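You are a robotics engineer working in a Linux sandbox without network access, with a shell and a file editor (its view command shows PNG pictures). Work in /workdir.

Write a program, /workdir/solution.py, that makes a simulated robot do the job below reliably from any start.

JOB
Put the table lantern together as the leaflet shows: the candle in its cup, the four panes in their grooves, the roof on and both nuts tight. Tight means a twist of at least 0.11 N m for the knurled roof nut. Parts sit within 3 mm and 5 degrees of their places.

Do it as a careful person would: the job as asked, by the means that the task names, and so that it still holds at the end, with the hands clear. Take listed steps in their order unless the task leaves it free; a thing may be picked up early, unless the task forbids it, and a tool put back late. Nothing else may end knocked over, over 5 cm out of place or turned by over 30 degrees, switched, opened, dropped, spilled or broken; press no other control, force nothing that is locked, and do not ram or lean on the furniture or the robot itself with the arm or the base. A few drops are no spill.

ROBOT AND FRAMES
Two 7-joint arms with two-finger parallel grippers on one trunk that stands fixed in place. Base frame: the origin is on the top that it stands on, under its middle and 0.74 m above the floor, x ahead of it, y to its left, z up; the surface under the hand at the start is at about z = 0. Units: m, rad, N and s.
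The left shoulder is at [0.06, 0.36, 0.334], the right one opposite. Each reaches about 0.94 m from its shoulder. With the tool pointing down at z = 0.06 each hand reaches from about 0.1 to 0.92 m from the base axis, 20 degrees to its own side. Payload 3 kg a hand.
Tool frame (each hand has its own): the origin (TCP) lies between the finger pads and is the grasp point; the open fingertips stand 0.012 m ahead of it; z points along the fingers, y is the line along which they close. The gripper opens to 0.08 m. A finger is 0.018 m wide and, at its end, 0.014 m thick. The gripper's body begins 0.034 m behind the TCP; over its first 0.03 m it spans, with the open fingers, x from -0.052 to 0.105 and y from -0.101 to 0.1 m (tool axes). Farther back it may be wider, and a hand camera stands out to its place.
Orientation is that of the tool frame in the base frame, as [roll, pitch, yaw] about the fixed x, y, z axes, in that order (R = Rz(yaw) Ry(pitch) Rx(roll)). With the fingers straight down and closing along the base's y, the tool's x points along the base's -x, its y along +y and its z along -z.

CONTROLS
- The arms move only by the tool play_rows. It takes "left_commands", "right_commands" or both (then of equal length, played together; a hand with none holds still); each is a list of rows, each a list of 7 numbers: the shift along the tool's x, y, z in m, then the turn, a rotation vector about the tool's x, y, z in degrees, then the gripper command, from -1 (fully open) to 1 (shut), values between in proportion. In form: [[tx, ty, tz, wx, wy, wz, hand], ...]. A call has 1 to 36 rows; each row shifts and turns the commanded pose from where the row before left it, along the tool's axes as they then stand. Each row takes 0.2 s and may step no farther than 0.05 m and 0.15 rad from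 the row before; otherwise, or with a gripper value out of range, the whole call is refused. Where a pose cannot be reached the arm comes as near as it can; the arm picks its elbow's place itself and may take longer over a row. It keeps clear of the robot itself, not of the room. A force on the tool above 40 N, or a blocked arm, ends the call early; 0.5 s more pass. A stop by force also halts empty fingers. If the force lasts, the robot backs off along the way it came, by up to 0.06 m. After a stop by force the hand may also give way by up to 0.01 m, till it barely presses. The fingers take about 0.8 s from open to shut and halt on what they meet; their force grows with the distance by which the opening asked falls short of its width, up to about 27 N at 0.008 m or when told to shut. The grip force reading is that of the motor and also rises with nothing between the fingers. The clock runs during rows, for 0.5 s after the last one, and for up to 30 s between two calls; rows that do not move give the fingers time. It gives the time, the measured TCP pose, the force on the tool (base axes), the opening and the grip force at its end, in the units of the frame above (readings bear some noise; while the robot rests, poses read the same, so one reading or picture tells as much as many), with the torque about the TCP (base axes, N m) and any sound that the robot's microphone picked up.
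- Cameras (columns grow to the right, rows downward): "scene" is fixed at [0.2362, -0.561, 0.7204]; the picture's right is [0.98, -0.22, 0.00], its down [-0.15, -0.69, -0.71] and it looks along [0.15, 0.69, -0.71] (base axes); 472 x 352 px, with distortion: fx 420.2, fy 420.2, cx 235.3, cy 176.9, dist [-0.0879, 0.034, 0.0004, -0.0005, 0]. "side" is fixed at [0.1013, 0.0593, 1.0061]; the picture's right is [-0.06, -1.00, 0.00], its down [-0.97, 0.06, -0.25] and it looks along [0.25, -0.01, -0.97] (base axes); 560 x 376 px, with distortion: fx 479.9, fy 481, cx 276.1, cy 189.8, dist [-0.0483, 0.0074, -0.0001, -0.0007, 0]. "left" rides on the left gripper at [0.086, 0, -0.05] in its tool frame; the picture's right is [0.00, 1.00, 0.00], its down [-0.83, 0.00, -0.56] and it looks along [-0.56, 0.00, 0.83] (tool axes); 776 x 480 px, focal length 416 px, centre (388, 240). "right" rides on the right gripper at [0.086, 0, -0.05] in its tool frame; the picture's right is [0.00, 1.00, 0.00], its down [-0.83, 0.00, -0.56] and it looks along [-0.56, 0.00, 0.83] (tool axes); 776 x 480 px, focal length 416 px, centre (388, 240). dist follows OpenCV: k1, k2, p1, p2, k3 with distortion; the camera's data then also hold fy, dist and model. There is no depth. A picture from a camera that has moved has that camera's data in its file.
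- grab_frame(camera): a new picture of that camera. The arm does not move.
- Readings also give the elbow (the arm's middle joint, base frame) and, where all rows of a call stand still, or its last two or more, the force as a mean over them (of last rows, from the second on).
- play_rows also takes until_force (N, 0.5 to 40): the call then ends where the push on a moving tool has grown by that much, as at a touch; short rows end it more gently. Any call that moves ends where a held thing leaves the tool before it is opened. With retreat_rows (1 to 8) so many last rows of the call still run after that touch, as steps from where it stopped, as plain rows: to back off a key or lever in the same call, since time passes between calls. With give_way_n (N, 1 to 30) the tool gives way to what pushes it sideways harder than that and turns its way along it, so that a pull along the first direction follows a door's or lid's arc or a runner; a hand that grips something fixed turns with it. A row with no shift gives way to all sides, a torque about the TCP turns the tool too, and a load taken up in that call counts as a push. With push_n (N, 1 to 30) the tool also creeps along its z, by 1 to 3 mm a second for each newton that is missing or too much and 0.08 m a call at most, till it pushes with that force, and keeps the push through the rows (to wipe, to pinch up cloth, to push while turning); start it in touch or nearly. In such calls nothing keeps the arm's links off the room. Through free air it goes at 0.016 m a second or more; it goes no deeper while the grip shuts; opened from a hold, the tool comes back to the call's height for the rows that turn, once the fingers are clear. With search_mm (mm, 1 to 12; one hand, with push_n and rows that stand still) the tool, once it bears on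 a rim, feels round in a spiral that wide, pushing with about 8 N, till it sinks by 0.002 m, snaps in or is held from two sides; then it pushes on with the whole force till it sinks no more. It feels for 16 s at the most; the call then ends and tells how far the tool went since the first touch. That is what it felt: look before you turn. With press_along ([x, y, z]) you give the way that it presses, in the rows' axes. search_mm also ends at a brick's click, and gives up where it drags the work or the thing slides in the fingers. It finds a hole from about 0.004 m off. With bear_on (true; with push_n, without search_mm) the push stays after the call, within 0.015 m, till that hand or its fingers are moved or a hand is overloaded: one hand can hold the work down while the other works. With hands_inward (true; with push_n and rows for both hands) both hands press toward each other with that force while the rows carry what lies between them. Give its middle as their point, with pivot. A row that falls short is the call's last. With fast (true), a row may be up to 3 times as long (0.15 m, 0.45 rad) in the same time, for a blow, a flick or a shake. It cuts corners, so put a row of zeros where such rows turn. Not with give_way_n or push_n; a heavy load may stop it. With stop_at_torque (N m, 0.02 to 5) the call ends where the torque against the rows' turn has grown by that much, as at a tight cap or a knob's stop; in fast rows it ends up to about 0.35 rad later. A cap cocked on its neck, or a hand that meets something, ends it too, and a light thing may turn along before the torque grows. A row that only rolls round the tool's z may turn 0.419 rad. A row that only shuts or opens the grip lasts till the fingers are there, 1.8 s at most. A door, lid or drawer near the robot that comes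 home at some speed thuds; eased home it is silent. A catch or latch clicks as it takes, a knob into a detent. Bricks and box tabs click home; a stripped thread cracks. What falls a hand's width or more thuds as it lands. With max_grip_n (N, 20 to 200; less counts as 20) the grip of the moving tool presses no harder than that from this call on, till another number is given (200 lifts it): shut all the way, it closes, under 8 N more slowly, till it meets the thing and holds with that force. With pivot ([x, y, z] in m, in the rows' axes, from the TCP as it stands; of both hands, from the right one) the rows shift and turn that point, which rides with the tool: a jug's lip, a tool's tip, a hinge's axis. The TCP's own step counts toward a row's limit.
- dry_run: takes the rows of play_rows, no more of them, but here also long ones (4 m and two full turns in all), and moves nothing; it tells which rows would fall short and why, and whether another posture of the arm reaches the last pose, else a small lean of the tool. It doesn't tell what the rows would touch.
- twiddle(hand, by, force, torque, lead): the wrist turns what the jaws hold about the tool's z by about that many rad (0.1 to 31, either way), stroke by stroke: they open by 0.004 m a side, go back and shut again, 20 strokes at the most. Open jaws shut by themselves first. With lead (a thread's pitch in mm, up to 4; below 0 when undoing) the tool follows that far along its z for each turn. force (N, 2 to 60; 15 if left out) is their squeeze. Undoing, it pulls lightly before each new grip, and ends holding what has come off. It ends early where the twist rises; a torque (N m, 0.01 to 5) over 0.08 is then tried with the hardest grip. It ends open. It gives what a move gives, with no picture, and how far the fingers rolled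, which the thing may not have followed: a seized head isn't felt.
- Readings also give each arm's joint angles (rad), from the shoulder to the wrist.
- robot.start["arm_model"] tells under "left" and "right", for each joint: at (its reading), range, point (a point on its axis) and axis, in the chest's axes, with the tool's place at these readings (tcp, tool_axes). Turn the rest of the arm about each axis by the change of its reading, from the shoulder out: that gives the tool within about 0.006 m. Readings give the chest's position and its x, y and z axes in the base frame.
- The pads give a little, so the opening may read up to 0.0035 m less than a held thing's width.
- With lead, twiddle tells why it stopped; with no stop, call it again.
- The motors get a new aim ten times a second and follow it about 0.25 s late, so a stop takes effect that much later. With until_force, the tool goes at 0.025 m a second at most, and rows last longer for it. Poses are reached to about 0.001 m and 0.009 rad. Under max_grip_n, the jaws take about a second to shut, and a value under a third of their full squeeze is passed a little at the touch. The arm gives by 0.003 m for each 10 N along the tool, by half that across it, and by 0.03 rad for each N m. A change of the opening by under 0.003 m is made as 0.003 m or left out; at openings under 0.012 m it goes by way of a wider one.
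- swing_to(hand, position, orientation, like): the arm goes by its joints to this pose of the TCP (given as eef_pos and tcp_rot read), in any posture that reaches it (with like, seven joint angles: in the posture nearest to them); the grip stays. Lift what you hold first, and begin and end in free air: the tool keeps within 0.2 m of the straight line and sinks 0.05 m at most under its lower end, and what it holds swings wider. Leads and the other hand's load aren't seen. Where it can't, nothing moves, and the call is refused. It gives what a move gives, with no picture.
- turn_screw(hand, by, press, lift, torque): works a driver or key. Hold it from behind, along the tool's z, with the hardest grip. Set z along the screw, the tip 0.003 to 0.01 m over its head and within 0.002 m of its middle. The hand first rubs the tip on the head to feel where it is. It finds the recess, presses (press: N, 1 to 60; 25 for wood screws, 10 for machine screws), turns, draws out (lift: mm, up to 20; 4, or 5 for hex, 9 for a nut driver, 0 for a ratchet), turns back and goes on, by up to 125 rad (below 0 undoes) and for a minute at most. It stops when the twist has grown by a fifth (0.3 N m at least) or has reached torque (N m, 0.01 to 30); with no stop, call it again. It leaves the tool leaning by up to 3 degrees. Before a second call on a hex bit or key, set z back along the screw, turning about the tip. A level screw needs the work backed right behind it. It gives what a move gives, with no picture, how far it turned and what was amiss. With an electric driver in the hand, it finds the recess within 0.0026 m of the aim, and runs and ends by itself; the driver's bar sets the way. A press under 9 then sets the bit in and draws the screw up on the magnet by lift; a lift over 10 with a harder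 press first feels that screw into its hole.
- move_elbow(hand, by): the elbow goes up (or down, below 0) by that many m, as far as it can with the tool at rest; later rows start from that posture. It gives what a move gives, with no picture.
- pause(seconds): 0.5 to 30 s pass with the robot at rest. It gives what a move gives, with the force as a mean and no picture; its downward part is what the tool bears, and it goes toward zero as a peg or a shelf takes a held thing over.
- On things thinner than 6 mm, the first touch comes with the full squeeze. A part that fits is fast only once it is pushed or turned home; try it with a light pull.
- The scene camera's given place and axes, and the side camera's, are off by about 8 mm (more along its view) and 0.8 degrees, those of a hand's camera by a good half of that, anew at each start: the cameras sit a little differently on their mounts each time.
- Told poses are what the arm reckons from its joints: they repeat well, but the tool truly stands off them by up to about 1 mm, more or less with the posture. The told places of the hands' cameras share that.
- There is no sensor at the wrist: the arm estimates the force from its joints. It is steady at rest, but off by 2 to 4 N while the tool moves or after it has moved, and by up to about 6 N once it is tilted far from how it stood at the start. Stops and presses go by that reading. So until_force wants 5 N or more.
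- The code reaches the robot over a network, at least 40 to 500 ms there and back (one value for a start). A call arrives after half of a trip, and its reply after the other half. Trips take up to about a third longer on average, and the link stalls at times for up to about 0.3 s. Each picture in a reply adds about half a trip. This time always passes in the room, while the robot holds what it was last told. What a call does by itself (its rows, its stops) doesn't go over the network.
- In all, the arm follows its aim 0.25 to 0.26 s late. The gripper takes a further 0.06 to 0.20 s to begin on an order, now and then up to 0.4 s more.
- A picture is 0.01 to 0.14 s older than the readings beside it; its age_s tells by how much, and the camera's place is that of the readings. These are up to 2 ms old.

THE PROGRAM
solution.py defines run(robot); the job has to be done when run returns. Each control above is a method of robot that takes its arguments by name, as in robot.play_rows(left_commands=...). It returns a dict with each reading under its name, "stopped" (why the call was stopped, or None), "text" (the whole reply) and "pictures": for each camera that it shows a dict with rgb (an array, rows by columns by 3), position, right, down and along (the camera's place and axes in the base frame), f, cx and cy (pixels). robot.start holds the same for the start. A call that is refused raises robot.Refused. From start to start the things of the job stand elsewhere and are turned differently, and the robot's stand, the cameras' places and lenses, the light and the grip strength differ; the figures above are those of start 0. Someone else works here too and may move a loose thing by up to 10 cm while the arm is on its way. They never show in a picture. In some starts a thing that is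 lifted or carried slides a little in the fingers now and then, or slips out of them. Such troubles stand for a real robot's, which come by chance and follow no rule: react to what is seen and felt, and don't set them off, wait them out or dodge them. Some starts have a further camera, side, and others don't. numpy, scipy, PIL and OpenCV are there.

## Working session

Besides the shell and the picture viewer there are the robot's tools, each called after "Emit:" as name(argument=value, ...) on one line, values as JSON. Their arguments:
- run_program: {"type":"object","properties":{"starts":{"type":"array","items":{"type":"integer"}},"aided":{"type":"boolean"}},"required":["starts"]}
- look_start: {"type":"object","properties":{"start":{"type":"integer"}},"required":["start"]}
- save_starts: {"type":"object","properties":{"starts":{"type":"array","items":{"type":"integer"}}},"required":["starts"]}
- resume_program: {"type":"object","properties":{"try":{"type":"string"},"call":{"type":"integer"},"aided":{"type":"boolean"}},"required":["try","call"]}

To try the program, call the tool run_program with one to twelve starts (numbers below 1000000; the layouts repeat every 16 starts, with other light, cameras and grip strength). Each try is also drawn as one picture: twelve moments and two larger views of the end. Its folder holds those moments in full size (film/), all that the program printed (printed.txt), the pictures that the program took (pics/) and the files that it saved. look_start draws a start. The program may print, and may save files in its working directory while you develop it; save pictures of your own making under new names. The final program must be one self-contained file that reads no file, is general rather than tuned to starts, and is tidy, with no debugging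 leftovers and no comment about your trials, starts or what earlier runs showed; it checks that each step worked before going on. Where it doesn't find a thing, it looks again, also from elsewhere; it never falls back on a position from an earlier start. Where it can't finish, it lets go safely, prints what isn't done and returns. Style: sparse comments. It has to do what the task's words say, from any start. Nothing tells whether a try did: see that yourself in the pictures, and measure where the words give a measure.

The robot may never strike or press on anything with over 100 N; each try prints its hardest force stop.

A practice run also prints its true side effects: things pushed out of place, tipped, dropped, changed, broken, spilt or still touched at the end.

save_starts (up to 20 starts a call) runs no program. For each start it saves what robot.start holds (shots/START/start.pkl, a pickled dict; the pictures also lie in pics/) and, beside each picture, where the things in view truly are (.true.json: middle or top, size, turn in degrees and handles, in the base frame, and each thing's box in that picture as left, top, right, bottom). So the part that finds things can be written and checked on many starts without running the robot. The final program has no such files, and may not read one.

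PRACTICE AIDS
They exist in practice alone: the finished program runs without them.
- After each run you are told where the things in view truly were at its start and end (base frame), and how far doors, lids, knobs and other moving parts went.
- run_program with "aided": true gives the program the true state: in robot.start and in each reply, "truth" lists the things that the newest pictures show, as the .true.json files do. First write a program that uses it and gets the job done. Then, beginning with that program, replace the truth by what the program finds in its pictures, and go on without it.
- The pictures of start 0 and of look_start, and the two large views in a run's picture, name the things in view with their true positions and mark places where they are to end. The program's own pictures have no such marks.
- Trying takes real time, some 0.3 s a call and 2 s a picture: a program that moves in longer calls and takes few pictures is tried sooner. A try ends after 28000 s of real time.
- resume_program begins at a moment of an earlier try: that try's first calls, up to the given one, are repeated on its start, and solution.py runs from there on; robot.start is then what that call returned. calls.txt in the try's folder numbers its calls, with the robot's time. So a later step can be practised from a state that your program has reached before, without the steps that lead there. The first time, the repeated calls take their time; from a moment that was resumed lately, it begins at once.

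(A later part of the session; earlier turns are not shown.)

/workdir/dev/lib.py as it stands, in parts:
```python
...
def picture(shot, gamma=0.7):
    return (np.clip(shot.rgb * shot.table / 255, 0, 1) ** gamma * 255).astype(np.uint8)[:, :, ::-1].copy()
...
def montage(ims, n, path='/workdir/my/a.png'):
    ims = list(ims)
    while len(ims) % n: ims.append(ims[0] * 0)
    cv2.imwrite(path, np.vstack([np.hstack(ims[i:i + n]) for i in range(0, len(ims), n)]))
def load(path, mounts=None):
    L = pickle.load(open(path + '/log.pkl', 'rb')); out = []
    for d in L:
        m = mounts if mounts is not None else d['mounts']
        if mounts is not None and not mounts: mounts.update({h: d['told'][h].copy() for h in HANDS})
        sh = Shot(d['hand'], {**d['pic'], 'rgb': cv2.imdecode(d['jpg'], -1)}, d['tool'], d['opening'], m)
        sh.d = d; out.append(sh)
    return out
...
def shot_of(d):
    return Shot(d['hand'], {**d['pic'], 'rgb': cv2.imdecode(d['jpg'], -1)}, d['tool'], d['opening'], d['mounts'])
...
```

Emit:
run_program(starts=[35,42,46,41,36,37,39,43,45,47,33,38], aided=true)

```text
start 35: the program ran to its end; ended at 1051 s after 545 calls; force stops 0; side effects: none; picture: runs/032_start35/film.png
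truly, at the start (base frame, m): candle cup middle [0.126, -0.213, 0.013], turned -58.0 degrees; lantern candle middle [0.486, -0.224, 0.039], turned 113.0 degrees; amber pane middle [0.314, -0.348, 0.065], turned -104.0 degrees; amber pane middle [0.353, -0.358, 0.065], turned -104.0 degrees; amber pane middle [0.392, -0.367, 0.065], turned -104.0 degrees; amber pane middle [0.434, -0.377, 0.065], turned -104.0 degrees; lantern roof middle [0.333, 0.009, 0.029], turned 24.0 degrees; knurled roof nut middle [0.22, 0.086, 0.007], turned -132.0 degrees; knurled roof nut middle [0.382, 0.206, 0.007], turned -171.0 degrees; pane rack middle [0.374, -0.363, 0.013], turned -104.0 degrees; leaflet middle [0.664, -0.195, 0.133], turned -99.0 degrees; reserved sign middle [0.643, -0.712, 0.025], turned -96.0 degrees; lantern frame middle [0.306, -0.175, 0.076], turned -96.0 degrees; ashtray middle [0.744, 0.283, 0.018], turned -96.0 degrees
truly, at the end (base frame, m): candle cup middle [0.305, -0.175, 0.031], turned -152.0 degrees; lantern candle middle [0.305, -0.175, 0.061], turned 77.0 degrees; amber pane middle [0.3, -0.226, 0.078], turned 174.0 degrees; amber pane middle [0.253, -0.171, 0.078], turned -95.0 degrees; amber pane middle [0.31, -0.123, 0.078], turned -6.0 degrees; amber pane middle [0.357, -0.18, 0.078], turned -95.0 degrees; lantern roof middle [0.306, -0.176, 0.167], turned 84.0 degrees; knurled roof nut middle [0.354, -0.234, 0.148], turned 132.0 degrees; knurled roof nut middle [0.257, -0.116, 0.148], turned -127.0 degrees
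The lantern is assembled.

start 42: the program ran to its end; ended at 469 s after 282 calls; force stops 0; side effects: none; picture: runs/032_start42/film.png
truly, at the start (base frame, m): candle cup middle [0.109, 0.015, 0.013], turned -33.0 degrees; lantern candle middle [0.144, -0.227, 0.039], turned 35.0 degrees; amber pane middle [0.235, -0.297, 0.065], turned -109.0 degrees; amber pane middle [0.273, -0.31, 0.065], turned -109.0 degrees; amber pane middle [0.31, -0.323, 0.065], turned -109.0 degrees; amber pane middle [0.351, -0.337, 0.065], turned -109.0 degrees; lantern roof middle [0.273, 0.13, 0.029], turned -88.0 degrees; knurled roof nut middle [0.366, -0.035, 0.007], turned -56.0 degrees; knurled roof nut middle [0.17, -0.062, 0.007], turned -162.0 degrees; leaflet middle [0.562, -0.054, 0.133], turned -103.0 degrees; reserved sign middle [0.672, -0.613, 0.025], turned -88.0 degrees; pane rack middle [0.293, -0.317, 0.013], turned -109.0 degrees
truly, at the end (base frame, m): candle cup middle [0.264, -0.127, 0.031], turned 108.0 degrees; lantern candle middle [0.264, -0.127, 0.061], turned 36.0 degrees; amber pane middle [0.266, -0.18, 0.078], turned -178.0 degrees; amber pane middle [0.316, -0.126, 0.078], turned -88.0 degrees; amber pane middle [0.263, -0.076, 0.078], turned -178.0 degrees; amber pane middle [0.212, -0.13, 0.078], turned -88.0 degrees; lantern roof middle [0.325, 0.117, 0.029], turned -89.0 degrees; knurled roof nut middle [0.366, -0.035, 0.007], turned -56.0 degrees; knurled roof nut middle [0.17, -0.062, 0.007], turned -162.0 degrees
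the pane has slid in the fingers
the frame isn't where it was
the frame isn't where it was
the frame isn't where it was
the frame isn't where it was
the frame isn't where it was
the frame isn't where it was
the frame isn't where it was
the frame isn't where it was
Giving up: the frame isn't where it was.
the left arm stopped: stopped in row 5 (left hand): the held thing left the tool; the commanded pose is now the measured one
Not done: roof (1 of 1), nut (2 of 2).

start 46: the program ran to its end; ended at 1003 s after 581 calls; force stops 0; side effects: none; picture: runs/032_start46/film.png
truly, at the start (base frame, m): candle cup middle [0.468, -0.023, 0.013], turned 36.0 degrees; lantern candle middle [0.453, 0.101, 0.039], turned -173.0 degrees; amber pane middle [0.342, -0.242, 0.065], turned -81.0 degrees; amber pane middle [0.381, -0.236, 0.065], turned -81.0 degrees; amber pane middle [0.421, -0.23, 0.065], turned -81.0 degrees; amber pane middle [0.464, -0.224, 0.065], turned -81.0 degrees; lantern roof middle [0.339, 0.362, 0.029], turned 102.0 degrees; knurled roof nut middle [0.272, 0.131, 0.007], turned 9.0 degrees; knurled roof nut middle [0.262, 0.18, 0.007], turned -77.0 degrees; leaflet middle [0.656, 0.094, 0.133], turned -95.0 degrees; pane rack middle [0.403, -0.233, 0.013], turned -81.0 degrees; lantern frame middle [0.31, -0.012, 0.076], turned -90.0 degrees; ashtray middle [0.695, 0.491, 0.018], turned -90.0 degrees
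truly, at the end (base frame, m): candle cup middle [0.31, -0.013, 0.031], turned -180.0 degrees; lantern candle middle [0.31, -0.014, 0.061], turned 57.0 degrees; amber pane middle [0.31, -0.065, 0.078], turned 0.0 degrees; amber pane middle [0.309, 0.04, 0.078], turned -180.0 degrees; amber pane middle [0.361, -0.012, 0.078], turned -90.0 degrees; amber pane middle [0.258, -0.013, 0.078], turned -90.0 degrees; lantern roof middle [0.309, -0.012, 0.167], turned 91.0 degrees; knurled roof nut middle [0.364, -0.066, 0.148], turned -118.0 degrees; knurled roof nut middle [0.255, 0.042, 0.148], turned 111.0 degrees
The lantern is assembled.

start 41: the program ran to its end; ended at 893 s after 561 calls; force stops 0; side effects: none; picture: runs/032_start41/film.png
truly, at the start (base frame, m): candle cup middle [0.488, 0.061, 0.013], turned 53.0 degrees; lantern candle middle [0.216, -0.005, 0.039], turned 106.0 degrees; amber pane middle [0.217, -0.204, 0.065], turned -119.0 degrees; amber pane middle [0.252, -0.223, 0.065], turned -119.0 degrees; amber pane middle [0.287, -0.242, 0.065], turned -119.0 degrees; amber pane middle [0.325, -0.264, 0.065], turned -119.0 degrees; lantern roof middle [0.388, 0.283, 0.029], turned -1.0 degrees; knurled roof nut middle [0.193, 0.133, 0.007], turned -38.0 degrees; knurled roof nut middle [0.237, 0.336, 0.007], turned -27.0 degrees; leaflet middle [0.663, 0.133, 0.133], turned -78.0 degrees; lantern frame middle [0.341, 0.012, 0.076], turned -83.0 degrees; pane rack middle [0.271, -0.234, 0.013], turned -119.0 degrees
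truly, at the end (base frame, m): candle cup middle [0.341, 0.011, 0.031], turned -145.0 degrees; lantern candle middle [0.342, 0.011, 0.061], turned 103.0 degrees; amber pane middle [0.335, 0.063, 0.078], turned -173.0 degrees; amber pane middle [0.393, 0.017, 0.078], turned -83.0 degrees; amber pane middle [0.289, 0.005, 0.078], turned -83.0 degrees; amber pane middle [0.348, -0.04, 0.078], turned -173.0 degrees; lantern roof middle [0.342, 0.011, 0.167], turned -83.0 degrees; knurled roof nut middle [0.401, -0.036, 0.148], turned 5.0 degrees; knurled roof nut middle [0.281, 0.059, 0.148], turned 100.0 degrees
the roof isn't under the hand
the roof has been moved
The lantern is assembled.

start 36: the program ran to its end; ended at 1092 s after 604 calls; force stops 0; side effects: none; picture: runs/032_start36/film.png
truly, at the start (base frame, m): candle cup middle [0.207, -0.309, 0.013], turned 100.0 degrees; lantern candle middle [0.181, -0.023, 0.039], turned 131.0 degrees; amber pane middle [0.358, -0.367, 0.065], turned -88.0 degrees; amber pane middle [0.398, -0.365, 0.065], turned -88.0 degrees; amber pane middle [0.438, -0.364, 0.065], turned -88.0 degrees; amber pane middle [0.481, -0.362, 0.065], turned -88.0 degrees; lantern roof middle [0.451, -0.025, 0.029], turned -59.0 degrees; knurled roof nut middle [0.261, -0.069, 0.007], turned 10.0 degrees; knurled roof nut middle [0.34, 0.092, 0.007], turned 79.0 degrees; pane rack middle [0.419, -0.365, 0.013], turned -88.0 degrees; leaflet middle [0.69, -0.189, 0.133], turned -98.0 degrees; lantern frame middle [0.325, -0.188, 0.076], turned -95.0 degrees
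truly, at the end (base frame, m): candle cup middle [0.326, -0.188, 0.031], turned 25.0 degrees; lantern candle middle [0.325, -0.188, 0.061], turned 6.0 degrees; amber pane middle [0.274, -0.184, 0.078], turned 85.0 degrees; amber pane middle [0.321, -0.24, 0.078], turned -5.0 degrees; amber pane middle [0.33, -0.136, 0.078], turned 175.0 degrees; amber pane middle [0.377, -0.193, 0.078], turned 84.0 degrees; lantern roof middle [0.325, -0.189, 0.167], turned -95.0 degrees; knurled roof nut middle [0.277, -0.129, 0.148], turned -22.0 degrees; knurled roof nut middle [0.374, -0.247, 0.148], turned -109.0 degrees
the candle has slid in the fingers
the left arm stopped: stopped in row 4 (left hand): the held thing left the tool; the commanded pose is now the measured one
The lantern is assembled.

start 37: the program ran to its end; ended at 1174 s after 602 calls; force stops 0; side effects: none; picture: runs/032_start37/film.png
truly, at the start (base frame, m): candle cup middle [0.138, 0.074, 0.013], turned 56.0 degrees; lantern candle middle [0.495, 0.037, 0.039], turned -14.0 degrees; amber pane middle [0.145, -0.146, 0.065], turned -101.0 degrees; amber pane middle [0.184, -0.154, 0.065], turned -101.0 degrees; amber pane middle [0.223, -0.161, 0.065], turned -101.0 degrees; amber pane middle [0.266, -0.169, 0.065], turned -101.0 degrees; lantern roof middle [0.464, 0.203, 0.029], turned 2.0 degrees; knurled roof nut middle [0.154, 0.133, 0.007], turned -108.0 degrees; knurled roof nut middle [0.247, 0.32, 0.007], turned 19.0 degrees; leaflet middle [0.697, 0.07, 0.133], turned -90.0 degrees; ashtray middle [0.724, 0.552, 0.018], turned -90.0 degrees; lantern frame middle [0.331, 0.055, 0.076], turned -90.0 degrees
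truly, at the end (base frame, m): candle cup middle [0.33, 0.055, 0.031], turned 56.0 degrees; lantern candle middle [0.329, 0.055, 0.061], turned -165.0 degrees; amber pane middle [0.331, 0.107, 0.078], turned 179.0 degrees; amber pane middle [0.382, 0.054, 0.078], turned -90.0 degrees; amber pane middle [0.33, 0.002, 0.078], turned 0.0 degrees; amber pane middle [0.278, 0.055, 0.078], turned -90.0 degrees; lantern roof middle [0.331, 0.054, 0.167], turned -90.0 degrees; knurled roof nut middle [0.276, 0.109, 0.148], turned -163.0 degrees; knurled roof nut middle [0.384, 0.0, 0.148], turned -17.0 degrees
the cup isn't under the hand
the cup has been moved
the right arm stopped: stopped in row 4 (right hand): the held thing left the tool; the commanded pose is now the measured one
The lantern is assembled.

start 39: the program ran to its end; ended at 662 s after 347 calls; force stops 0; side effects: none; picture: runs/032_start39/film.png
truly, at the start (base frame, m): candle cup middle [0.109, -0.003, 0.013], turned -60.0 degrees; lantern candle middle [0.097, 0.2, 0.039], turned 174.0 degrees; amber pane middle [0.309, -0.211, 0.065], turned -83.0 degrees; amber pane middle [0.349, -0.206, 0.065], turned -83.0 degrees; amber pane middle [0.388, -0.2, 0.065], turned -83.0 degrees; amber pane middle [0.432, -0.195, 0.065], turned -83.0 degrees; lantern roof middle [0.322, 0.176, 0.029], turned -72.0 degrees; knurled roof nut middle [0.396, -0.03, 0.007], turned -31.0 degrees; knurled roof nut middle [0.164, 0.169, 0.007], turned -152.0 degrees; pane rack middle [0.37, -0.203, 0.013], turned -83.0 degrees; leaflet middle [0.617, -0.051, 0.133], turned -81.0 degrees; ashtray middle [0.628, 0.471, 0.018], turned -84.0 degrees; lantern frame middle [0.289, -0.065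, 0.076], turned -84.0 degrees; reserved sign middle [0.726, -0.524, 0.025], turned -84.0 degrees
truly, at the end (base frame, m): candle cup middle [0.289, -0.065, 0.031], turned 38.0 degrees; lantern candle middle [0.29, -0.065, 0.061], turned 120.0 degrees; amber pane middle [0.241, -0.217, 0.015], turned -86.0 degrees; amber pane middle [0.341, -0.06, 0.078], turned -84.0 degrees; amber pane middle [0.284, -0.013, 0.078], turned -174.0 degrees; amber pane middle [0.238, -0.07, 0.078], turned -84.0 degrees; lantern roof middle [0.322, 0.176, 0.029], turned -72.0 degrees; knurled roof nut middle [0.396, -0.03, 0.007], turned -31.0 degrees; knurled roof nut middle [0.164, 0.169, 0.007], turned -152.0 degrees
the right arm stopped: fell short
the left arm stopped: stopped in row 3 (left hand): the held thing left the tool; the commanded pose is now the measured one
the jaws missed the pane
the jaws missed the pane
the jaws missed the pane
the jaws missed the pane
the pane isn't under the hand
the jaws missed the pane
the jaws missed the pane
Giving up: the jaws missed the pane.
Not done: pane (1 of 4), roof (1 of 1), nut (2 of 2).

start 43: the program ran to its end; ended at 805 s after 556 calls; force stops 6, the hardest at 109 N; side effects: none; picture: runs/032_start43/film.png
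truly, at the start (base frame, m): candle cup middle [0.454, -0.128, 0.013], turned -65.0 degrees; lantern candle middle [0.382, 0.01, 0.039], turned -87.0 degrees; amber pane middle [0.359, -0.377, 0.065], turned -34.0 degrees; amber pane middle [0.381, -0.343, 0.065], turned -34.0 degrees; amber pane middle [0.404, -0.31, 0.065], turned -34.0 degrees; amber pane middle [0.428, -0.274, 0.065], turned -34.0 degrees; lantern roof middle [0.211, 0.228, 0.029], turned -168.0 degrees; knurled roof nut middle [-0.006, 0.078, 0.007], turned -55.0 degrees; knurled roof nut middle [0.162, 0.055, 0.007], turned -36.0 degrees; leaflet middle [0.589, 0.055, 0.133], turned -55.0 degrees; pane rack middle [0.393, -0.325, 0.013], turned -34.0 degrees; lantern frame middle [0.298, -0.105, 0.076], turned -50.0 degrees; reserved sign middle [0.92, -0.232, 0.025], turned -50.0 degrees
truly, at the end (base frame, m): candle cup middle [0.299, -0.104, 0.031], turned -59.0 degrees; lantern candle middle [0.299, -0.104, 0.061], turned -166.0 degrees; amber pane middle [0.333, -0.144, 0.078], turned 41.0 degrees; amber pane middle [0.259, -0.139, 0.078], turned -49.0 degrees; amber pane middle [0.264, -0.066, 0.078], turned -139.0 degrees; amber pane middle [0.338, -0.071, 0.078], turned 131.0 degrees; lantern roof middle [0.298, -0.104, 0.167], turned 131.0 degrees; knurled roof nut middle [-0.006, 0.078, 0.007], turned -55.0 degrees; knurled roof nut middle [0.375, -0.11, 0.148], turned -56.0 degrees
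the roof doesn't go into its seat
the left arm stopped: stopped (left hand): the force on the tool passed its limit at 109 N (the readings are from after the stop); the commanded pose is now the measured one
the left arm stopped: stopped (left hand): the force on the tool passed its limit at 49 N (the readings are from after the stop); the commanded pose is now the measured one
the left arm stopped: stopped (left hand): the force on the tool passed its limit at 52 N (the readings are from after the stop); the commanded pose is now the measured one
the left arm stopped: stopped (left hand): the force on the tool passed its limit at 45 N (the readings are from after the stop); the commanded pose is now the measured one
the left arm stopped: stopped (left hand): the force on the tool passed its limit at 53 N (the readings are from after the stop); the commanded pose is now the measured one
the left arm stopped: stopped (left hand): the force on the tool passed its limit at 40 N (the readings are from after the stop); the commanded pose is now the measured one
the left arm doesn't reach the nut this way
the left arm doesn't reach the nut this way
Giving up: the left arm doesn't reach the nut this way.
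Not done: nut (1 of 2).

start 45: the program ran to its end; ended at 920 s after 547 calls; force stops 0; side effects: none; picture: runs/032_start45/film.png
truly, at the start (base frame, m): candle cup middle [0.453, -0.126, 0.013], turned 147.0 degrees; lantern candle middle [0.216, 0.086, 0.039], turned -126.0 degrees; amber pane middle [0.164, -0.24, 0.065], turned -99.0 degrees; amber pane middle [0.204, -0.246, 0.065], turned -99.0 degrees; amber pane middle [0.244, -0.253, 0.065], turned -99.0 degrees; amber pane middle [0.287, -0.259, 0.065], turned -99.0 degrees; lantern roof middle [0.393, 0.204, 0.029], turned 111.0 degrees; knurled roof nut middle [0.247, 0.248, 0.007], turned 155.0 degrees; knurled roof nut middle [0.432, -0.03, 0.007], turned -164.0 degrees; leaflet middle [0.668, -0.119, 0.133], turned -81.0 degrees; ashtray middle [0.732, 0.435, 0.018], turned -91.0 degrees; reserved sign middle [0.712, -0.565, 0.025], turned -91.0 degrees; pane rack middle [0.226, -0.25, 0.013], turned -99.0 degrees; lantern frame middle [0.332, -0.057, 0.076], turned -91.0 degrees
truly, at the end (base frame, m): candle cup middle [0.332, -0.057, 0.031], turned 100.0 degrees; lantern candle middle [0.332, -0.058, 0.061], turned 78.0 degrees; amber pane middle [0.334, -0.006, 0.078], turned -1.0 degrees; amber pane middle [0.385, -0.058, 0.078], turned -91.0 degrees; amber pane middle [0.331, -0.109, 0.078], turned -1.0 degrees; amber pane middle [0.28, -0.056, 0.078], turned -91.0 degrees; lantern roof middle [0.333, -0.058, 0.167], turned -91.0 degrees; knurled roof nut middle [0.279, -0.002, 0.148], turned 29.0 degrees; knurled roof nut middle [0.385, -0.112, 0.148], turned 151.0 degrees
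The lantern is assembled.

start 47: the program ran to its end; ended at 864 s after 539 calls; force stops 0; side effects: none; picture: runs/032_start47/film.png
truly, at the start (base frame, m): candle cup middle [0.352, 0.427, 0.013], turned -123.0 degrees; lantern candle middle [0.33, 0.109, 0.039], turned -82.0 degrees; amber pane middle [0.291, -0.266, 0.065], turned -76.0 degrees; amber pane middle [0.329, -0.257, 0.065], turned -76.0 degrees; amber pane middle [0.368, -0.247, 0.065], turned -76.0 degrees; amber pane middle [0.41, -0.236, 0.065], turned -76.0 degrees; lantern roof middle [0.115, 0.159, 0.029], turned 39.0 degrees; knurled roof nut middle [0.253, 0.331, 0.007], turned 150.0 degrees; knurled roof nut middle [0.33, 0.225, 0.007], turned 29.0 degrees; leaflet middle [0.618, -0.054, 0.133], turned -96.0 degrees; ashtray middle [0.64, 0.517, 0.018], turned -83.0 degrees; pane rack middle [0.35, -0.251, 0.013], turned -76.0 degrees
truly, at the end (base frame, m): candle cup middle [0.309, -0.024, 0.031], turned -161.0 degrees; lantern candle middle [0.309, -0.023, 0.061], turned -55.0 degrees; amber pane middle [0.304, 0.027, 0.078], turned -173.0 degrees; amber pane middle [0.361, -0.019, 0.078], turned -83.0 degrees; amber pane middle [0.316, -0.076, 0.078], turned 7.0 degrees; amber pane middle [0.258, -0.03, 0.078], turned -83.0 degrees; lantern roof middle [0.31, -0.024, 0.167], turned -83.0 degrees; knurled roof nut middle [0.25, 0.023, 0.148], turned -79.0 degrees; knurled roof nut middle [0.369, -0.072, 0.148], turned 86.0 degrees
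The lantern is assembled.

start 33: the program ran to its end; ended at 1117 s after 559 calls; force stops 0; side effects: none; picture: runs/032_start33/film.png
truly, at the start (base frame, m): candle cup middle [0.298, 0.099, 0.013], turned 33.0 degrees; lantern candle middle [0.09, -0.139, 0.039], turned 46.0 degrees; amber pane middle [0.242, -0.338, 0.065], turned -104.0 degrees; amber pane middle [0.281, -0.348, 0.065], turned -104.0 degrees; amber pane middle [0.32, -0.358, 0.065], turned -104.0 degrees; amber pane middle [0.362, -0.369, 0.065], turned -104.0 degrees; lantern roof middle [0.118, 0.176, 0.029], turned 113.0 degrees; knurled roof nut middle [0.41, 0.243, 0.007], turned -173.0 degrees; knurled roof nut middle [0.226, -0.229, 0.007], turned -59.0 degrees; leaflet middle [0.648, -0.131, 0.133], turned -69.0 degrees; pane rack middle [0.302, -0.353, 0.013], turned -104.0 degrees; lantern frame middle [0.335, -0.163, 0.076], turned -86.0 degrees
truly, at the end (base frame, m): candle cup middle [0.335, -0.163, 0.031], turned -28.0 degrees; lantern candle middle [0.335, -0.163, 0.061], turned -20.0 degrees; amber pane middle [0.339, -0.214, 0.078], turned -176.0 degrees; amber pane middle [0.387, -0.159, 0.078], turned -86.0 degrees; amber pane middle [0.284, -0.167, 0.078], turned -86.0 degrees; amber pane middle [0.331, -0.111, 0.078], turned -176.0 degrees; lantern roof middle [0.335, -0.163, 0.167], turned -85.0 degrees; knurled roof nut middle [0.393, -0.213, 0.148], turned -59.0 degrees; knurled roof nut middle [0.277, -0.113, 0.148], turned -123.0 degrees
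the nut isn't under the hand
the nut has been moved
The lantern is assembled.

start 38: the program ran to its end; ended at 526 s after 263 calls; force stops 0; side effects: none; picture: runs/032_start38/film.png
truly, at the start (base frame, m): candle cup middle [0.189, -0.193, 0.013], turned 85.0 degrees; lantern candle middle [0.23, 0.161, 0.039], turned 171.0 degrees; amber pane middle [0.416, -0.368, 0.065], turned -58.0 degrees; amber pane middle [0.45, -0.348, 0.065], turned -58.0 degrees; amber pane middle [0.484, -0.327, 0.065], turned -58.0 degrees; amber pane middle [0.521, -0.304, 0.065], turned -58.0 degrees; lantern roof middle [0.431, 0.028, 0.029], turned 117.0 degrees; knurled roof nut middle [0.289, 0.204, 0.007], turned -83.0 degrees; knurled roof nut middle [0.394, 0.232, 0.007], turned 175.0 degrees; leaflet middle [0.667, -0.075, 0.133], turned -80.0 degrees; pane rack middle [0.469, -0.336, 0.013], turned -58.0 degrees; lantern frame middle [0.337, -0.165, 0.076], turned -83.0 degrees
truly, at the end (base frame, m): candle cup middle [0.337, -0.165, 0.031], turned -89.0 degrees; lantern candle middle [0.337, -0.164, 0.061], turned -77.0 degrees; amber pane middle [0.285, -0.171, 0.078], turned 97.0 degrees; amber pane middle [0.33, -0.113, 0.078], turned 7.0 degrees; amber pane middle [0.389, -0.159, 0.078], turned -83.0 degrees; amber pane middle [0.343, -0.217, 0.078], turned -173.0 degrees; lantern roof middle [0.221, 0.041, 0.029], turned -1.0 degrees; knurled roof nut middle [0.289, 0.204, 0.007], turned -83.0 degrees; knurled roof nut middle [0.394, 0.232, 0.007], turned 175.0 degrees
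the frame isn't where it was
the frame isn't where it was
the frame isn't where it was
the frame isn't where it was
the frame isn't where it was
the frame isn't where it was
the frame isn't where it was
the frame isn't where it was
Giving up: the frame isn't where it was.
Not done: roof (1 of 1), nut (2 of 2).
```

```bash
cd /workdir; cat show.sh; for s in 42 38; do echo == $s; awk '/^plan roof/{f=1} f' runs/032_start$s/debug.txt | grep -v '>>' | grep -v 'play_rows' | head -26 | ./show.sh 170; done
```

```text
#!/bin/bash
sed 's/ q \[[^]]*\]//; s/play_rows //; s/  */ /g; s/the commanded pose now lies.*//; s/np.float64//g' | grep -v '^ pic\|>> ."stopped in' | cut -c1-${1:-230}
== 42
plan roof 1.1 left [273.52 129.5 47. ] 2 0
 [215 344.9] swing_to left p [ 264.7 -128. 319.8] r [ 9.22 9.59 -87.74] F [-2.3 -0.2 1.1] M [-0.14, -0.35, -0.11] open 0.015 0.1 
track frame [ 264.09 -128. -0. ] 91.88 moved [-0.1 -0.27 -0. ] 0.65
 [217 347.6] swing_to left p [273.8 129.8 320. ] r [-0.29 12.03 1.87] F [-0.3 0.8 0.3] M [0.04, -0.15, -0.04] open 0.015 0.0 
track roof [273.36 129.6 0. ] 1.85 moved [-0.17 0.1 -0. ] 0.98
plan roof 1.1 left [273.36 129.6 47. ] 2 0
 [220 358.7] swing_to left p [ 263.7 -127.7 320.2] r [ 18.76 0.27 -177.13] F [-0.3 -0.6 1.1] M [-0.02, -0.08, -0.12] open 0.0557 0.0 
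track frame [ 263.68 -128.05 -0. ] 91.92 moved [-0.41 -0.05 -0. ] 0.71
 [222 363.3] swing_to left p [273.3 129.3 320.4] r [-0.28 11.97 1.81] F [ 0.3 -0.7 -0.3] M [0.04, 0.06, 0.03] open 0.0557 0.2 
track roof [273.36 129.56 -0. ] 92.04 moved [-0. -0.03 -0. ] 0.98
near roof [-0.08 -0.23 0. ] 0.99
held [ 0.14 0. 46.7 ]
regard roof [0.11 0.08 0.81] [0.03 0.1 0.03]
seat roof [ 0. 0. 138.7] 0 0.01
 [234 381.4] swing_to right p [ 340.7 -367.8 1090.5] r [ 0.79 -79.74 -0.71] F [ 0.6 1.2 -0.8] M [-0.27, -0.42, 0.03] open 0.0799 0.0 
 [235 384.7] swing_to left p [ 271. -328.3 319.8] r [-0.11 11.92 1.91] F [-0.5 0.3 -3.8] M [0.08, 0.02, 0.16] open 0.034 40.1 
 [237 387.8] swing_to left p [257.2 72.2 319.8] r [-0.13 12.03 2.08] F [ 0.2 0.8 -2.2] M [0.0, 0.0, 0.04] open 0.034 40.9 
track frame [ 264.51 -127.91 -0. ] 91.89 moved [ 0.83 0.14 -0. ] 0.45
== 38
plan roof 0.6 right [431. 28.15 47. ] 97 0
 [194 389.1] swing_to right p [ 336.8 -165.5 320.1] r [ 1.22 12.17 -13.31] F [-1.3 -0.1 -0.6] M [-0.13, 0.06, -0.15] open 0.015 0.0 
track frame [ 337.12 -164.85 0. ] 96.86 moved [0.42 0.39 0. ] 0.88
 [196 392.9] swing_to right p [430.8 28. 319.7] r [-10.16 8.84 96.66] F [-1.2 -1.2 -0.1] M [-0.04, -0.02, -0.03] open 0.015 0.0 
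track roof [430.27 28.99 0. ] 26.77 moved [-0.73 0.83 0. ] 0.98
plan roof 0.59 right [430.27 28.99 47. ] -168 0
 [199 404.0] swing_to right p [ 337.3 -164.9 320.4] r [ 1.06 12.05 -8.1 ] F [-0.1 0.1 -0.6] M [-0.09, 0.12, -0.04] open 0.0563 0.0 
track frame [ 336.98 -164.75 0. ] 96.79 moved [-0.14 0.09 0. ] 0.86
 [201 409.9] swing_to right p [430.4 29.2 319.6] r [ 17.45 1.71 -167.07] F [-1.1 -0.3 -1.1] M [-0.02, -0.06, 0.04] open 0.0563 0.0 
track roof [429.95 28.77 0. ] 116.83 moved [-0.32 -0.22 0. ] 1.0
near roof [ 0.44 -0.61 0. ] 0.86
held [-0.2 0. 47.1]
regard roof [-0.29 -0.35 0.99] [-0.05 0.17 0.06]
seat roof [ 0. 0. 138.7] 0 0.6
 [213 429.8] swing_to right p [365.9 33.3 319.9] r [-17.52 1.35 171.23] F [ 0.6 -0.6 -3.1] M [0.1, -0.08, -0.08] open 0.0329 34.2 
 [215 432.8] swing_to right p [ 308. -362.8 320.2] r [ -0.35 -0.11 171.92] F [-0.3 0.9 -3. ] M [-0.29, 0.27, -0.19] open 0.0329 35.1 
track frame [ 336.87 -163.25 0. ] 96.66 moved [-0.12 1.5 0. ] 0.48
track frame [381.27 -51.43 0. ] 96.58 moved [ 44.29 113.33 0. ] 0.16
```

```bash
cd /workdir; python3 dev/sum.py runs/032_start{39,43} | cut -c1-600
```

```text
== runs/032_start39
 cal 0.88 cal 0.91 lea rac roo can cup nut nut
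cup l 4.24 f-180 L0: n(-0.6,0.5;0.99) nf(-0.5,0.1;0.66) sh(0.1,-0.3,4.7) SLID[0. -0. -4.5] [0. 0. -0.] nf(-0.4,0.1;0.81) sh(-0.4,-0.5,0.2) v0.68
candle r 5.46 f-30 L-10:xxxxxxxxxxxxxxxxxxxxxxxxxxxxxxxxxxxxxxx n(0.2,-1.1;0.4) <set down [460. 280. 0.]> sh(0.1,0.9,0.2) <SETBACK the right arm stopped: fell short>
candle l 1.17 f-40 L0: n(0.3,0.1;0.68) nf(-0.2,0.3;0.74) sh(0.8,-0.5,-1.4) v0.92
pane l 0.55 f-82 L0: n(-0.0,-0.1;0.98) nf(-0.0,0.3;0.91) sh(0.1,-1.1,-0.3) v0.95
pane l 0.61 f-82 L0: n(-0.1,-0.6;0.97) <SETBACK the left arm stopped: stopped in row 3 (left hand): the held thing left the tool; the commanded pose is now the measured one>
pane l 0.6 f-82 L0: n(-0.3,-0.0;0.55) <SETBACK the jaws missed the pane>
pane l 1.05 f98 L0: n(0.1,0.5;0.59) <SETBACK the jaws missed the pane>
pane r 1.68 f98 L0: n(-0.2,0.4;0.98) nf(-0.2,-0.1;0.91) sh(0.1,0.3,-0.0) v1.0
pane r 1.44 f98 L0: n(0.5,0.2;1.0) nf(-0.3,-0.4;0.87) sh(-0.2,0.0,0.1) v0.96
pane l 3.91 f-82 L0: n(-0.2,0.0;0.55) <SETBACK the jaws missed the pane>
pane l 3.54 f98 L0: n(0.2,0.3;0.58) <SETBACK the jaws missed the pane>
pane r 5.04 f98 L0: n(-0.3,1.1;0.2) <SETBACK the pane isn't under the hand>
pane r 4.99 f-82 L0: n(0.0,-0.2;0.62) <SETBACK the jaws missed the pane>
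pane l 6.41 f-82 L0: n(-0.5,-0.0;0.55) <SETBACK the jaws missed the pane> <GAVE UP the jaws missed the pane>
== runs/032_start43
 cal 0.95 cal 0.95 lea rac roo can cup nut nut
cup r 2.16 f125 L0: n(0.5,0.5;0.88) nf(-0.6,1.1;0.84) sh(0.2,-0.2,0.3) v0.7
candle r 0.91 f-150 L0: tr-candle0.61 n(-0.3,1.2;0.56) nf(-0.4,0.4;0.88) sh(0.1,0.4,-2.1) v1.0
pane r 0.83 f-34 L0: n(0.1,0.0;0.96) nf(-0.0,0.1;1.0) sh(-0.3,-0.1,0.1) v1.0
pane r 1.5 f-34 L0: n(-0.1,0.5;0.93) nf(-0.0,0.2;0.9) sh(-0.4,0.2,0.5) v0.9
pane l 2.29 f146 L0: n(0.2,0.1;0.99) nf(0.1,-0.1;0.87) sh(0.3,-0.5,0.2) v1.0
pane l 3.06 f146 L-12: n(0.1,-0.0;1.0) nf(-0.1,-0.2;0.93) sh(0.8,0.4,0.8) v1.0
roof r 1.26 f102 L0: n(-0.3,0.7;0.77) tr-frame0.69 nf(0.3,-0.3;0.75) sh(0.3,0.1,14.0) nf(2.4,-1.0;0.94) sh(0.0,0.3,13.8) nf(2.2,-1.0;0.93) sh(0.5,-0.1,14.2) nf(2.6,-1.0;0.94) sh(-0.2,0.1,14.3) nf(2.7,-1.1;0.93) sh(0.0,0.6,13.9) nf(2.5,-0.3;0.92) sh(0.0,-0.0,14.2) nf(2.9,-0.8;0.95) sh(0.8,1.1,12.0) nf(1.9,-0.5;0.64) sh(-0.0,0.9,14.4) <SETBACK the roof doesn't go into its seat> nf(0.0,0.0;0.55) sh(-0.8,0.4,-0.0) v0.99
nut r 1.77 f140 L0: n(0.1,0.5;0.95) nf(0.4,0.9;0.96) sh(0.0,-0.2,1.1) v0.92 n(-0.6,1.1;0.88) tw25(0.31,0.8)
nut l 7.39 f-80 L10: <SETBACK the left arm stopped: stopped (left hand): the force on the tool passed its limit at 109 N (the readings are from after the stop); the commanded pose is now the measured one>
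nut l 8.26 f-115 L10: <SETBACK the left arm stopped: stopped (left hand): the force on the tool passed its limit at 49 N (the readings are from after the stop); the commanded pose is now the measured one>
nut l 9.43 f-75 L10: <SETBACK the left arm stopped: stopped (left hand): the force on the tool passed its limit at 52 N (the readings are from after the stop); the commanded pose is now the measured one>
nut l 11.15 f-115 L10: <SETBACK the left arm stopped: stopped (left hand): the force on the tool passed its limit at 45 N (the readings are from after the stop); the commanded pose is now the measured one>
nut l 12.32 f-70 L10: <SETBACK the left arm stopped: stopped (left hand): the force on the tool passed its limit at 53 N (the readings are from after the stop); the commanded pose is now the measured one>
nut l 13.01 f105 L0: <SETBACK the left arm stopped: stopped (left hand): the force on the tool passed its limit at 40 N (the readings are from after the stop); the commanded pose is now the measured one>
nut l 13.75 f60 L0:xxxxxxxxxxxxxxxxxxxxxxxxxxxxxxxxxxxxxxxx <SETBACK the left arm doesn't reach the nut this way>
nut l 17.26 f70 L-10:xxxxxxxxxxxxxxxxxxxxxxxxxxxxxxxxxxxxxxxx <SETBACK the left arm doesn't reach the nut this way> <GAVE UP the left arm doesn't reach the nut this way>
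```

View /workdir/runs/032_start43/film.png

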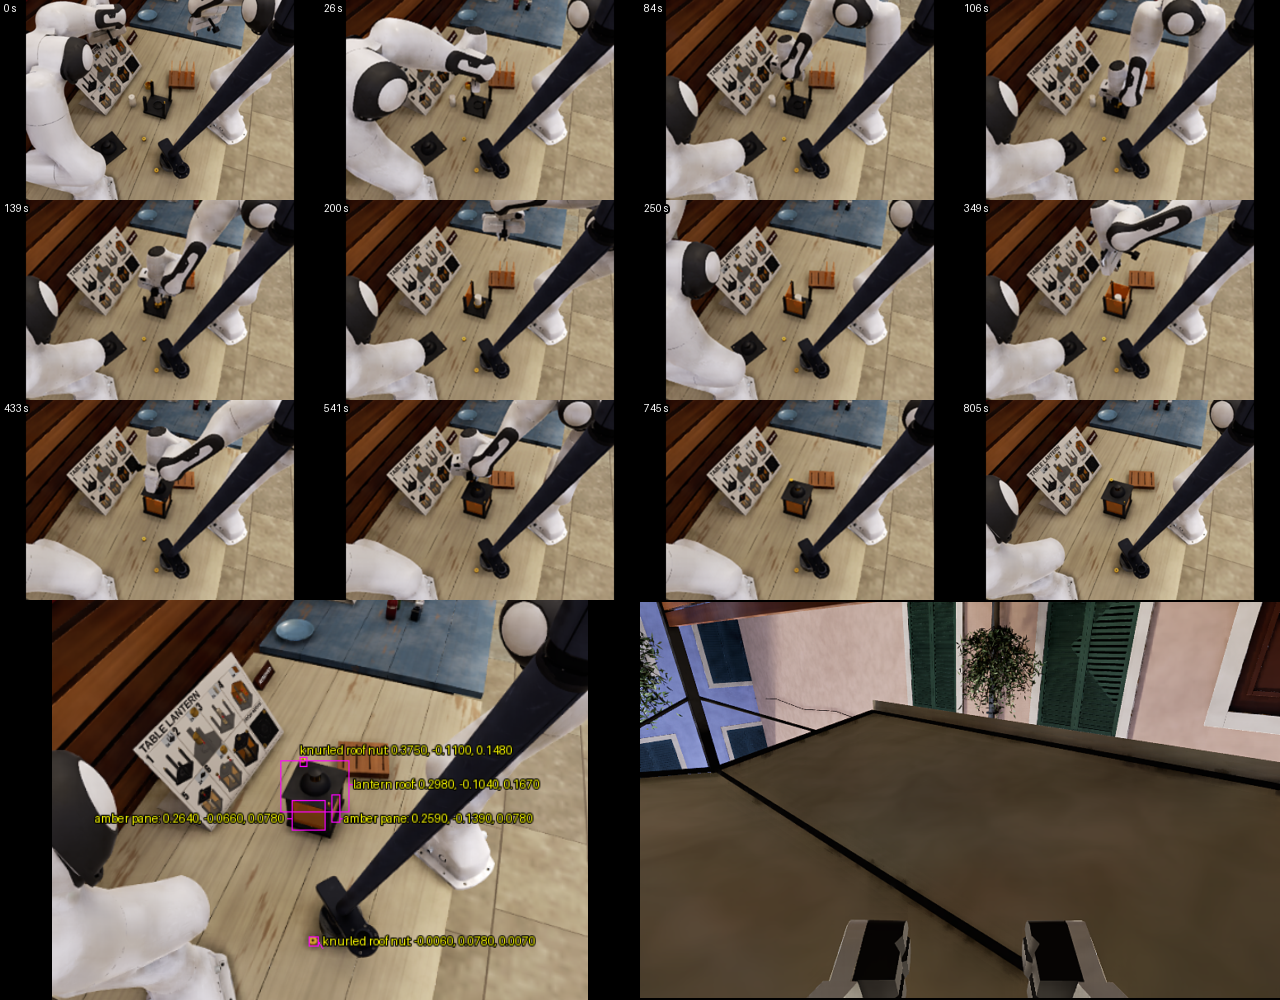

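```bash
cd /workdir; awk '/^plan nut 7.39/{f=1} f' runs/032_start43/debug.txt | grep -v '>>' | head -14 | sed 's/  */ /g' | cut -c1-250; grep -B6 '^plan nut 7.39' runs/032_start43/debug.txt | sed 's/  */ /g' | cut -c1-220 | tail -3
```

```text
plan nut 7.39 left [-7.25 79.11 16.8 ] -80 10
 [450 745.1] swing_to right p [ 533.7 -199.7 744.3] r [-18.15 -39.95 83.25] F [2.1 0.4 1.1] M [-0.31, 0.36, -0.21] open 0.0316 0.0 q [ 0.36 -0.39 -0.02 1.67 -0.01 1.17 -1.19] 
 [451 747.5] swing_to right p [ 341.2 -360.1 1090.3] r [ 0.22 -79.7 0.23] F [2.5 0.5 2.6] M [-0.26, 0.72, -0.32] open 0.0316 0.0 q [ 0.03 -0.35 -0.01 0.8 -0.02 1.3 0.01] 
 [452 749.1] swing_to left p [534.5 394.2 921.8] r [-26.35 -54.6 -4.9 ] F [-0.1 -3.1 -1.2] M [0.22, -0.38, 0.23] open 0.0148 0.0 q [ 1.06 -0.4 -0.82 1.12 0.04 1.28 0.04] stopped (left hand): the force on the tool passed its limit at 109 N (the readin
SETBACK the left arm stopped: stopped (left hand): the force on the tool passed its limit at 109 N (the readings are from after the stop); the commanded pose is now the measured one
 pic 93 call 453 left run/assemble/retreat
plan nut 8.26 left [-6.05 78.95 16.8 ] -115 10
 [454 753.4] swing_to left p [532. 378.8 915.7] r [-24.74 -52.58 -9.12] F [-0.9 -2.5 1.1] M [0.43, -0.41, 0.35] open 0.0148 0.0 q [ 1.07 -0.38 -0.82 1.1 0.05 1.33 -0.01] stopped (left hand): the force on the tool passed its limit at 49 N (the reading
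SETBACK the left arm stopped: stopped (left hand): the force on the tool passed its limit at 49 N (the readings are from after the stop); the commanded pose is now the measured one
 pic 94 call 455 left run/assemble/retreat
plan nut 9.43 left [-7.42 79.07 16.8 ] -75 10
 [456 757.7] swing_to left p [529.3 370.7 911.7] r [-22.92 -50.75 -11.6 ] F [ 0. -1.7 -0.8] M [0.17, -0.33, 0.22] open 0.0148 0.1 q [ 1.09 -0.35 -0.83 1.07 0.05 1.39 -0.05] stopped (left hand): the force on the tool passed its limit at 52 N (the read
SETBACK the left arm stopped: stopped (left hand): the force on the tool passed its limit at 52 N (the readings are from after the stop); the commanded pose is now the measured one
 pic 95 call 457 left run/assemble/retreat
 [448 738.1] play_rows right p [ 373.9 -109.3 188.3] r [ 0.35 0.02 175.59] F [-0.7 0.4 0.9] M [-0.16, -0.15, 0.0] open 0.0316 0.1 q [ 0.73 -0.18 -0.06 2.7 -0.02 0.62 -2.38] 
 [449 739.8] play_rows right p [ 373.8 -110. 320.8] r [ 0.18 0.03 175.47] F [-0.1 -0.4 -0.9] M [-0.16, -0.13, -0.17] open 0.0316 0.0 q [ 0.73 -0.43 -0.05 2.55 -0.02 1.03 -2.37] 
plan nut 7.39 left [-7.25 79.11 16.8 ] -80 10
```

```bash
cd /workdir; ls runs/032_start43 runs/032_start43/film; ls runs/032_start43/pics | head -8; cd dev; python3 - <<'EOF'
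from lib import *
L=pickle.load(open('../runs/032_start43/log.pkl','rb'))
montage([picture(shot_of(L[i]),1) for i in (93,95,97,98)],2)
EOF
awk '/^plan nut 7.39/{f=1} f' ../runs/032_start43/debug.txt | grep 'swing_to' | sed 's/  */ /g' | cut -c1-200 | tail -12
```

```text
runs/032_start43:
calls.txt
debug.txt
film
film.png
log.pkl
pics
printed.txt
solution.py

runs/032_start43/film:
00_0s.png
01_26s.png
02_84s.png
03_106s.png
04_139s.png
05_200s.png
06_250s.png
07_349s.png
08_433s.png
09_541s.png
10_745s.png
11_805s.png
000_left.json
000_left.png
000_right.json
000_right.png
000_scene.json
000_scene.png
000_side.json
000_side.png
 [450 745.1] swing_to right p [ 533.7 -199.7 744.3] r [-18.15 -39.95 83.25] F [2.1 0.4 1.1] M [-0.31, 0.36, -0.21] open 0.0316 0.0 q [ 0.36 -0.39 -0.02 1.67 -0.01 1.17 -1.19] 
 [451 747.5] swing_to right p [ 341.2 -360.1 1090.3] r [ 0.22 -79.7 0.23] F [2.5 0.5 2.6] M [-0.26, 0.72, -0.32] open 0.0316 0.0 q [ 0.03 -0.35 -0.01 0.8 -0.02 1.3 0.01] 
 [452 749.1] swing_to left p [534.5 394.2 921.8] r [-26.35 -54.6 -4.9 ] F [-0.1 -3.1 -1.2] M [0.22, -0.38, 0.23] open 0.0148 0.0 q [ 1.06 -0.4 -0.82 1.12 0.04 1.28 0.04] stopped (left hand): the force
 [454 753.4] swing_to left p [532. 378.8 915.7] r [-24.74 -52.58 -9.12] F [-0.9 -2.5 1.1] M [0.43, -0.41, 0.35] open 0.0148 0.0 q [ 1.07 -0.38 -0.82 1.1 0.05 1.33 -0.01] stopped (left hand): the force
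 [456 757.7] swing_to left p [529.3 370.7 911.7] r [-22.92 -50.75 -11.6 ] F [ 0. -1.7 -0.8] M [0.17, -0.33, 0.22] open 0.0148 0.1 q [ 1.09 -0.35 -0.83 1.07 0.05 1.39 -0.05] stopped (left hand): the fo
 [458 762.0] swing_to left p [526. 355.5 906.1] r [-21.49 -49.33 -15.47] F [-1.1 -2.3 0.8] M [0.36, -0.3, 0.21] open 0.0148 0.0 q [ 1.09 -0.35 -0.81 1.06 0.05 1.42 -0.09] stopped (left hand): the forc
 [460 766.5] swing_to left p [522.9 346.6 902.9] r [-20.77 -47.83 -17.53] F [-0.8 -1.7 0.4] M [0.48, -0.53, 0.1] open 0.0148 0.0 q [ 1.09 -0.33 -0.81 1.05 0.06 1.46 -0.11] stopped (left hand): the for
 [462 771.1] swing_to left p [521.6 322.3 893.8] r [-18.46 -47.3 -24.97] F [-2. -2. -0.7] M [0.31, -0.37, 0.17] open 0.0148 0.2 q [ 1.1 -0.34 -0.78 1.08 0.04 1.46 -0.2 ] stopped (left hand): the force
 [464 777.4] swing_to left p [302.2 -5. 635.4] r [ -5.86 -40.19 -161.46] F [-0.7 -0.9 0. ] M [0.17, -0.12, -0.13] open 0.0148 0.0 q [ 1.42 -0.59 -0.37 1.96 0.04 1.31 -1.84] 
 [555 802.2] swing_to left p [352. 68.1 758.7] r [ 19.59 -48.46 -134.09] F [-1.8 -3.1 0.7] M [0.39, -0.26, 0.19] open 0.0289 0.0 q [ 1.01 -0.62 -0.13 1.8 -0.1 1.25 -1.59] 
 [556 805.2] swing_to left p [ 341.6 360.3 1090.1] r [ -0.08 -79.7 -0.27] F [ 1.9 -3.7 -1.3] M [0.34, -0.62, 0.52] open 0.0289 0.0 q [ 0.02 -0.35 -0.01 0.8 -0.01 1.3 0. ] 
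```

View /workdir/my/a.png

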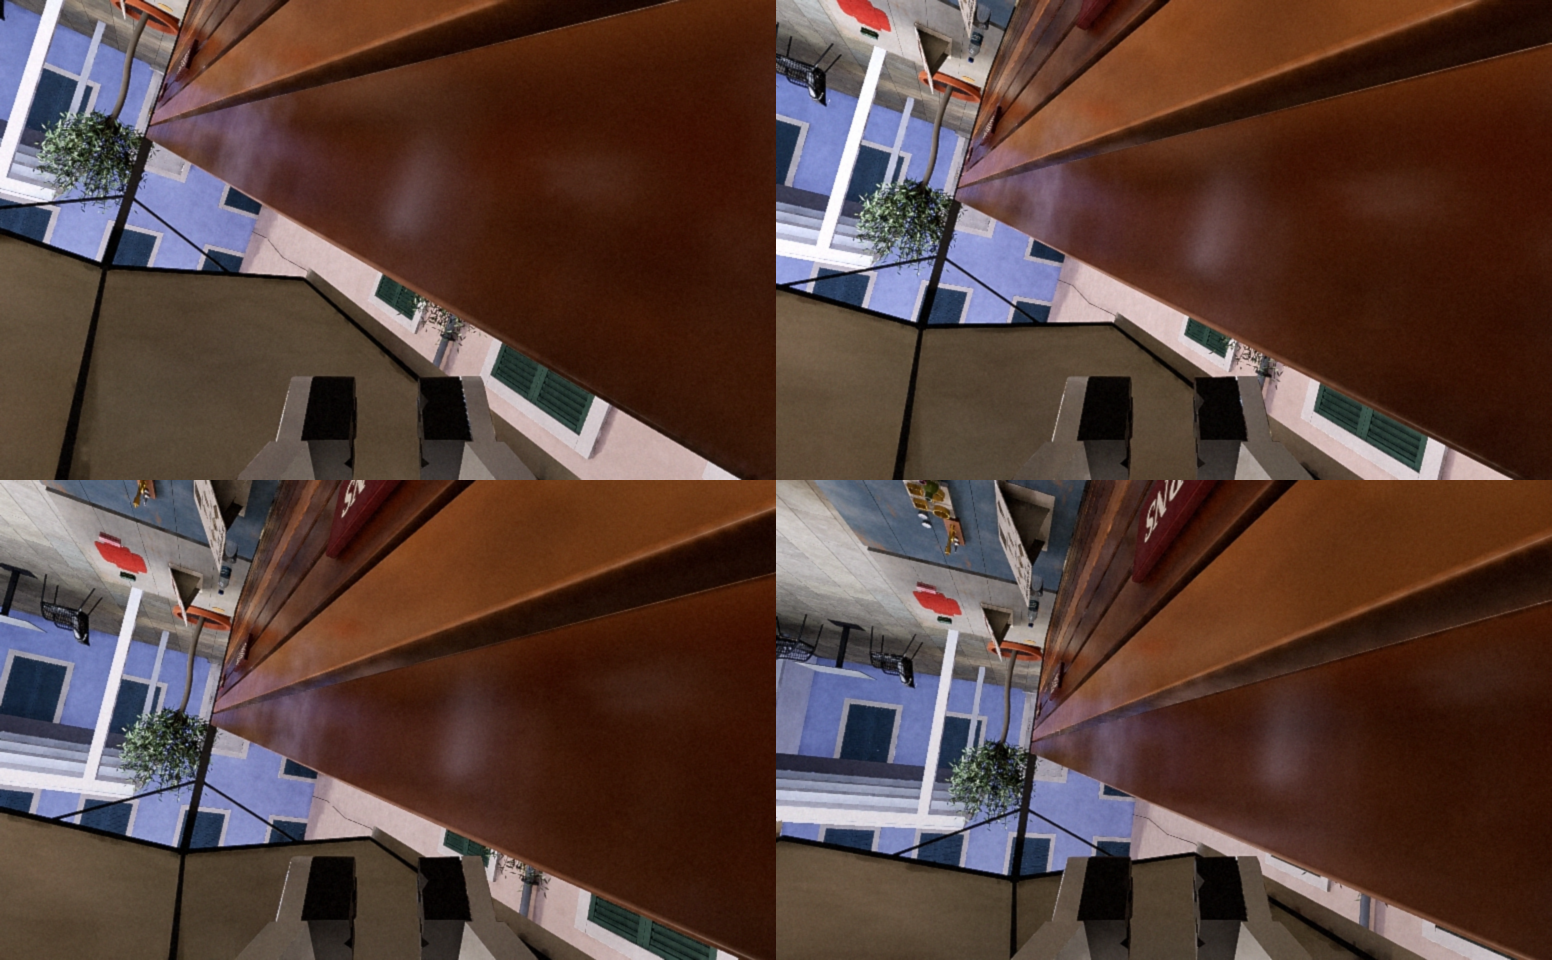

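Emit:
save_starts(starts=[43,27,11,39])

```text
shots/43: start.pkl, pics/000_scene.true.json, pics/000_right.true.json, pics/000_left.true.json, pics/000_side.true.json
shots/27: start.pkl, pics/000_scene.true.json, pics/000_right.true.json, pics/000_left.true.json, pics/000_side.true.json
shots/11: start.pkl, pics/000_scene.true.json, pics/000_right.true.json, pics/000_left.true.json, pics/000_side.true.json
shots/39: start.pkl, pics/000_scene.true.json, pics/000_right.true.json, pics/000_left.true.json, pics/000_side.true.json
```

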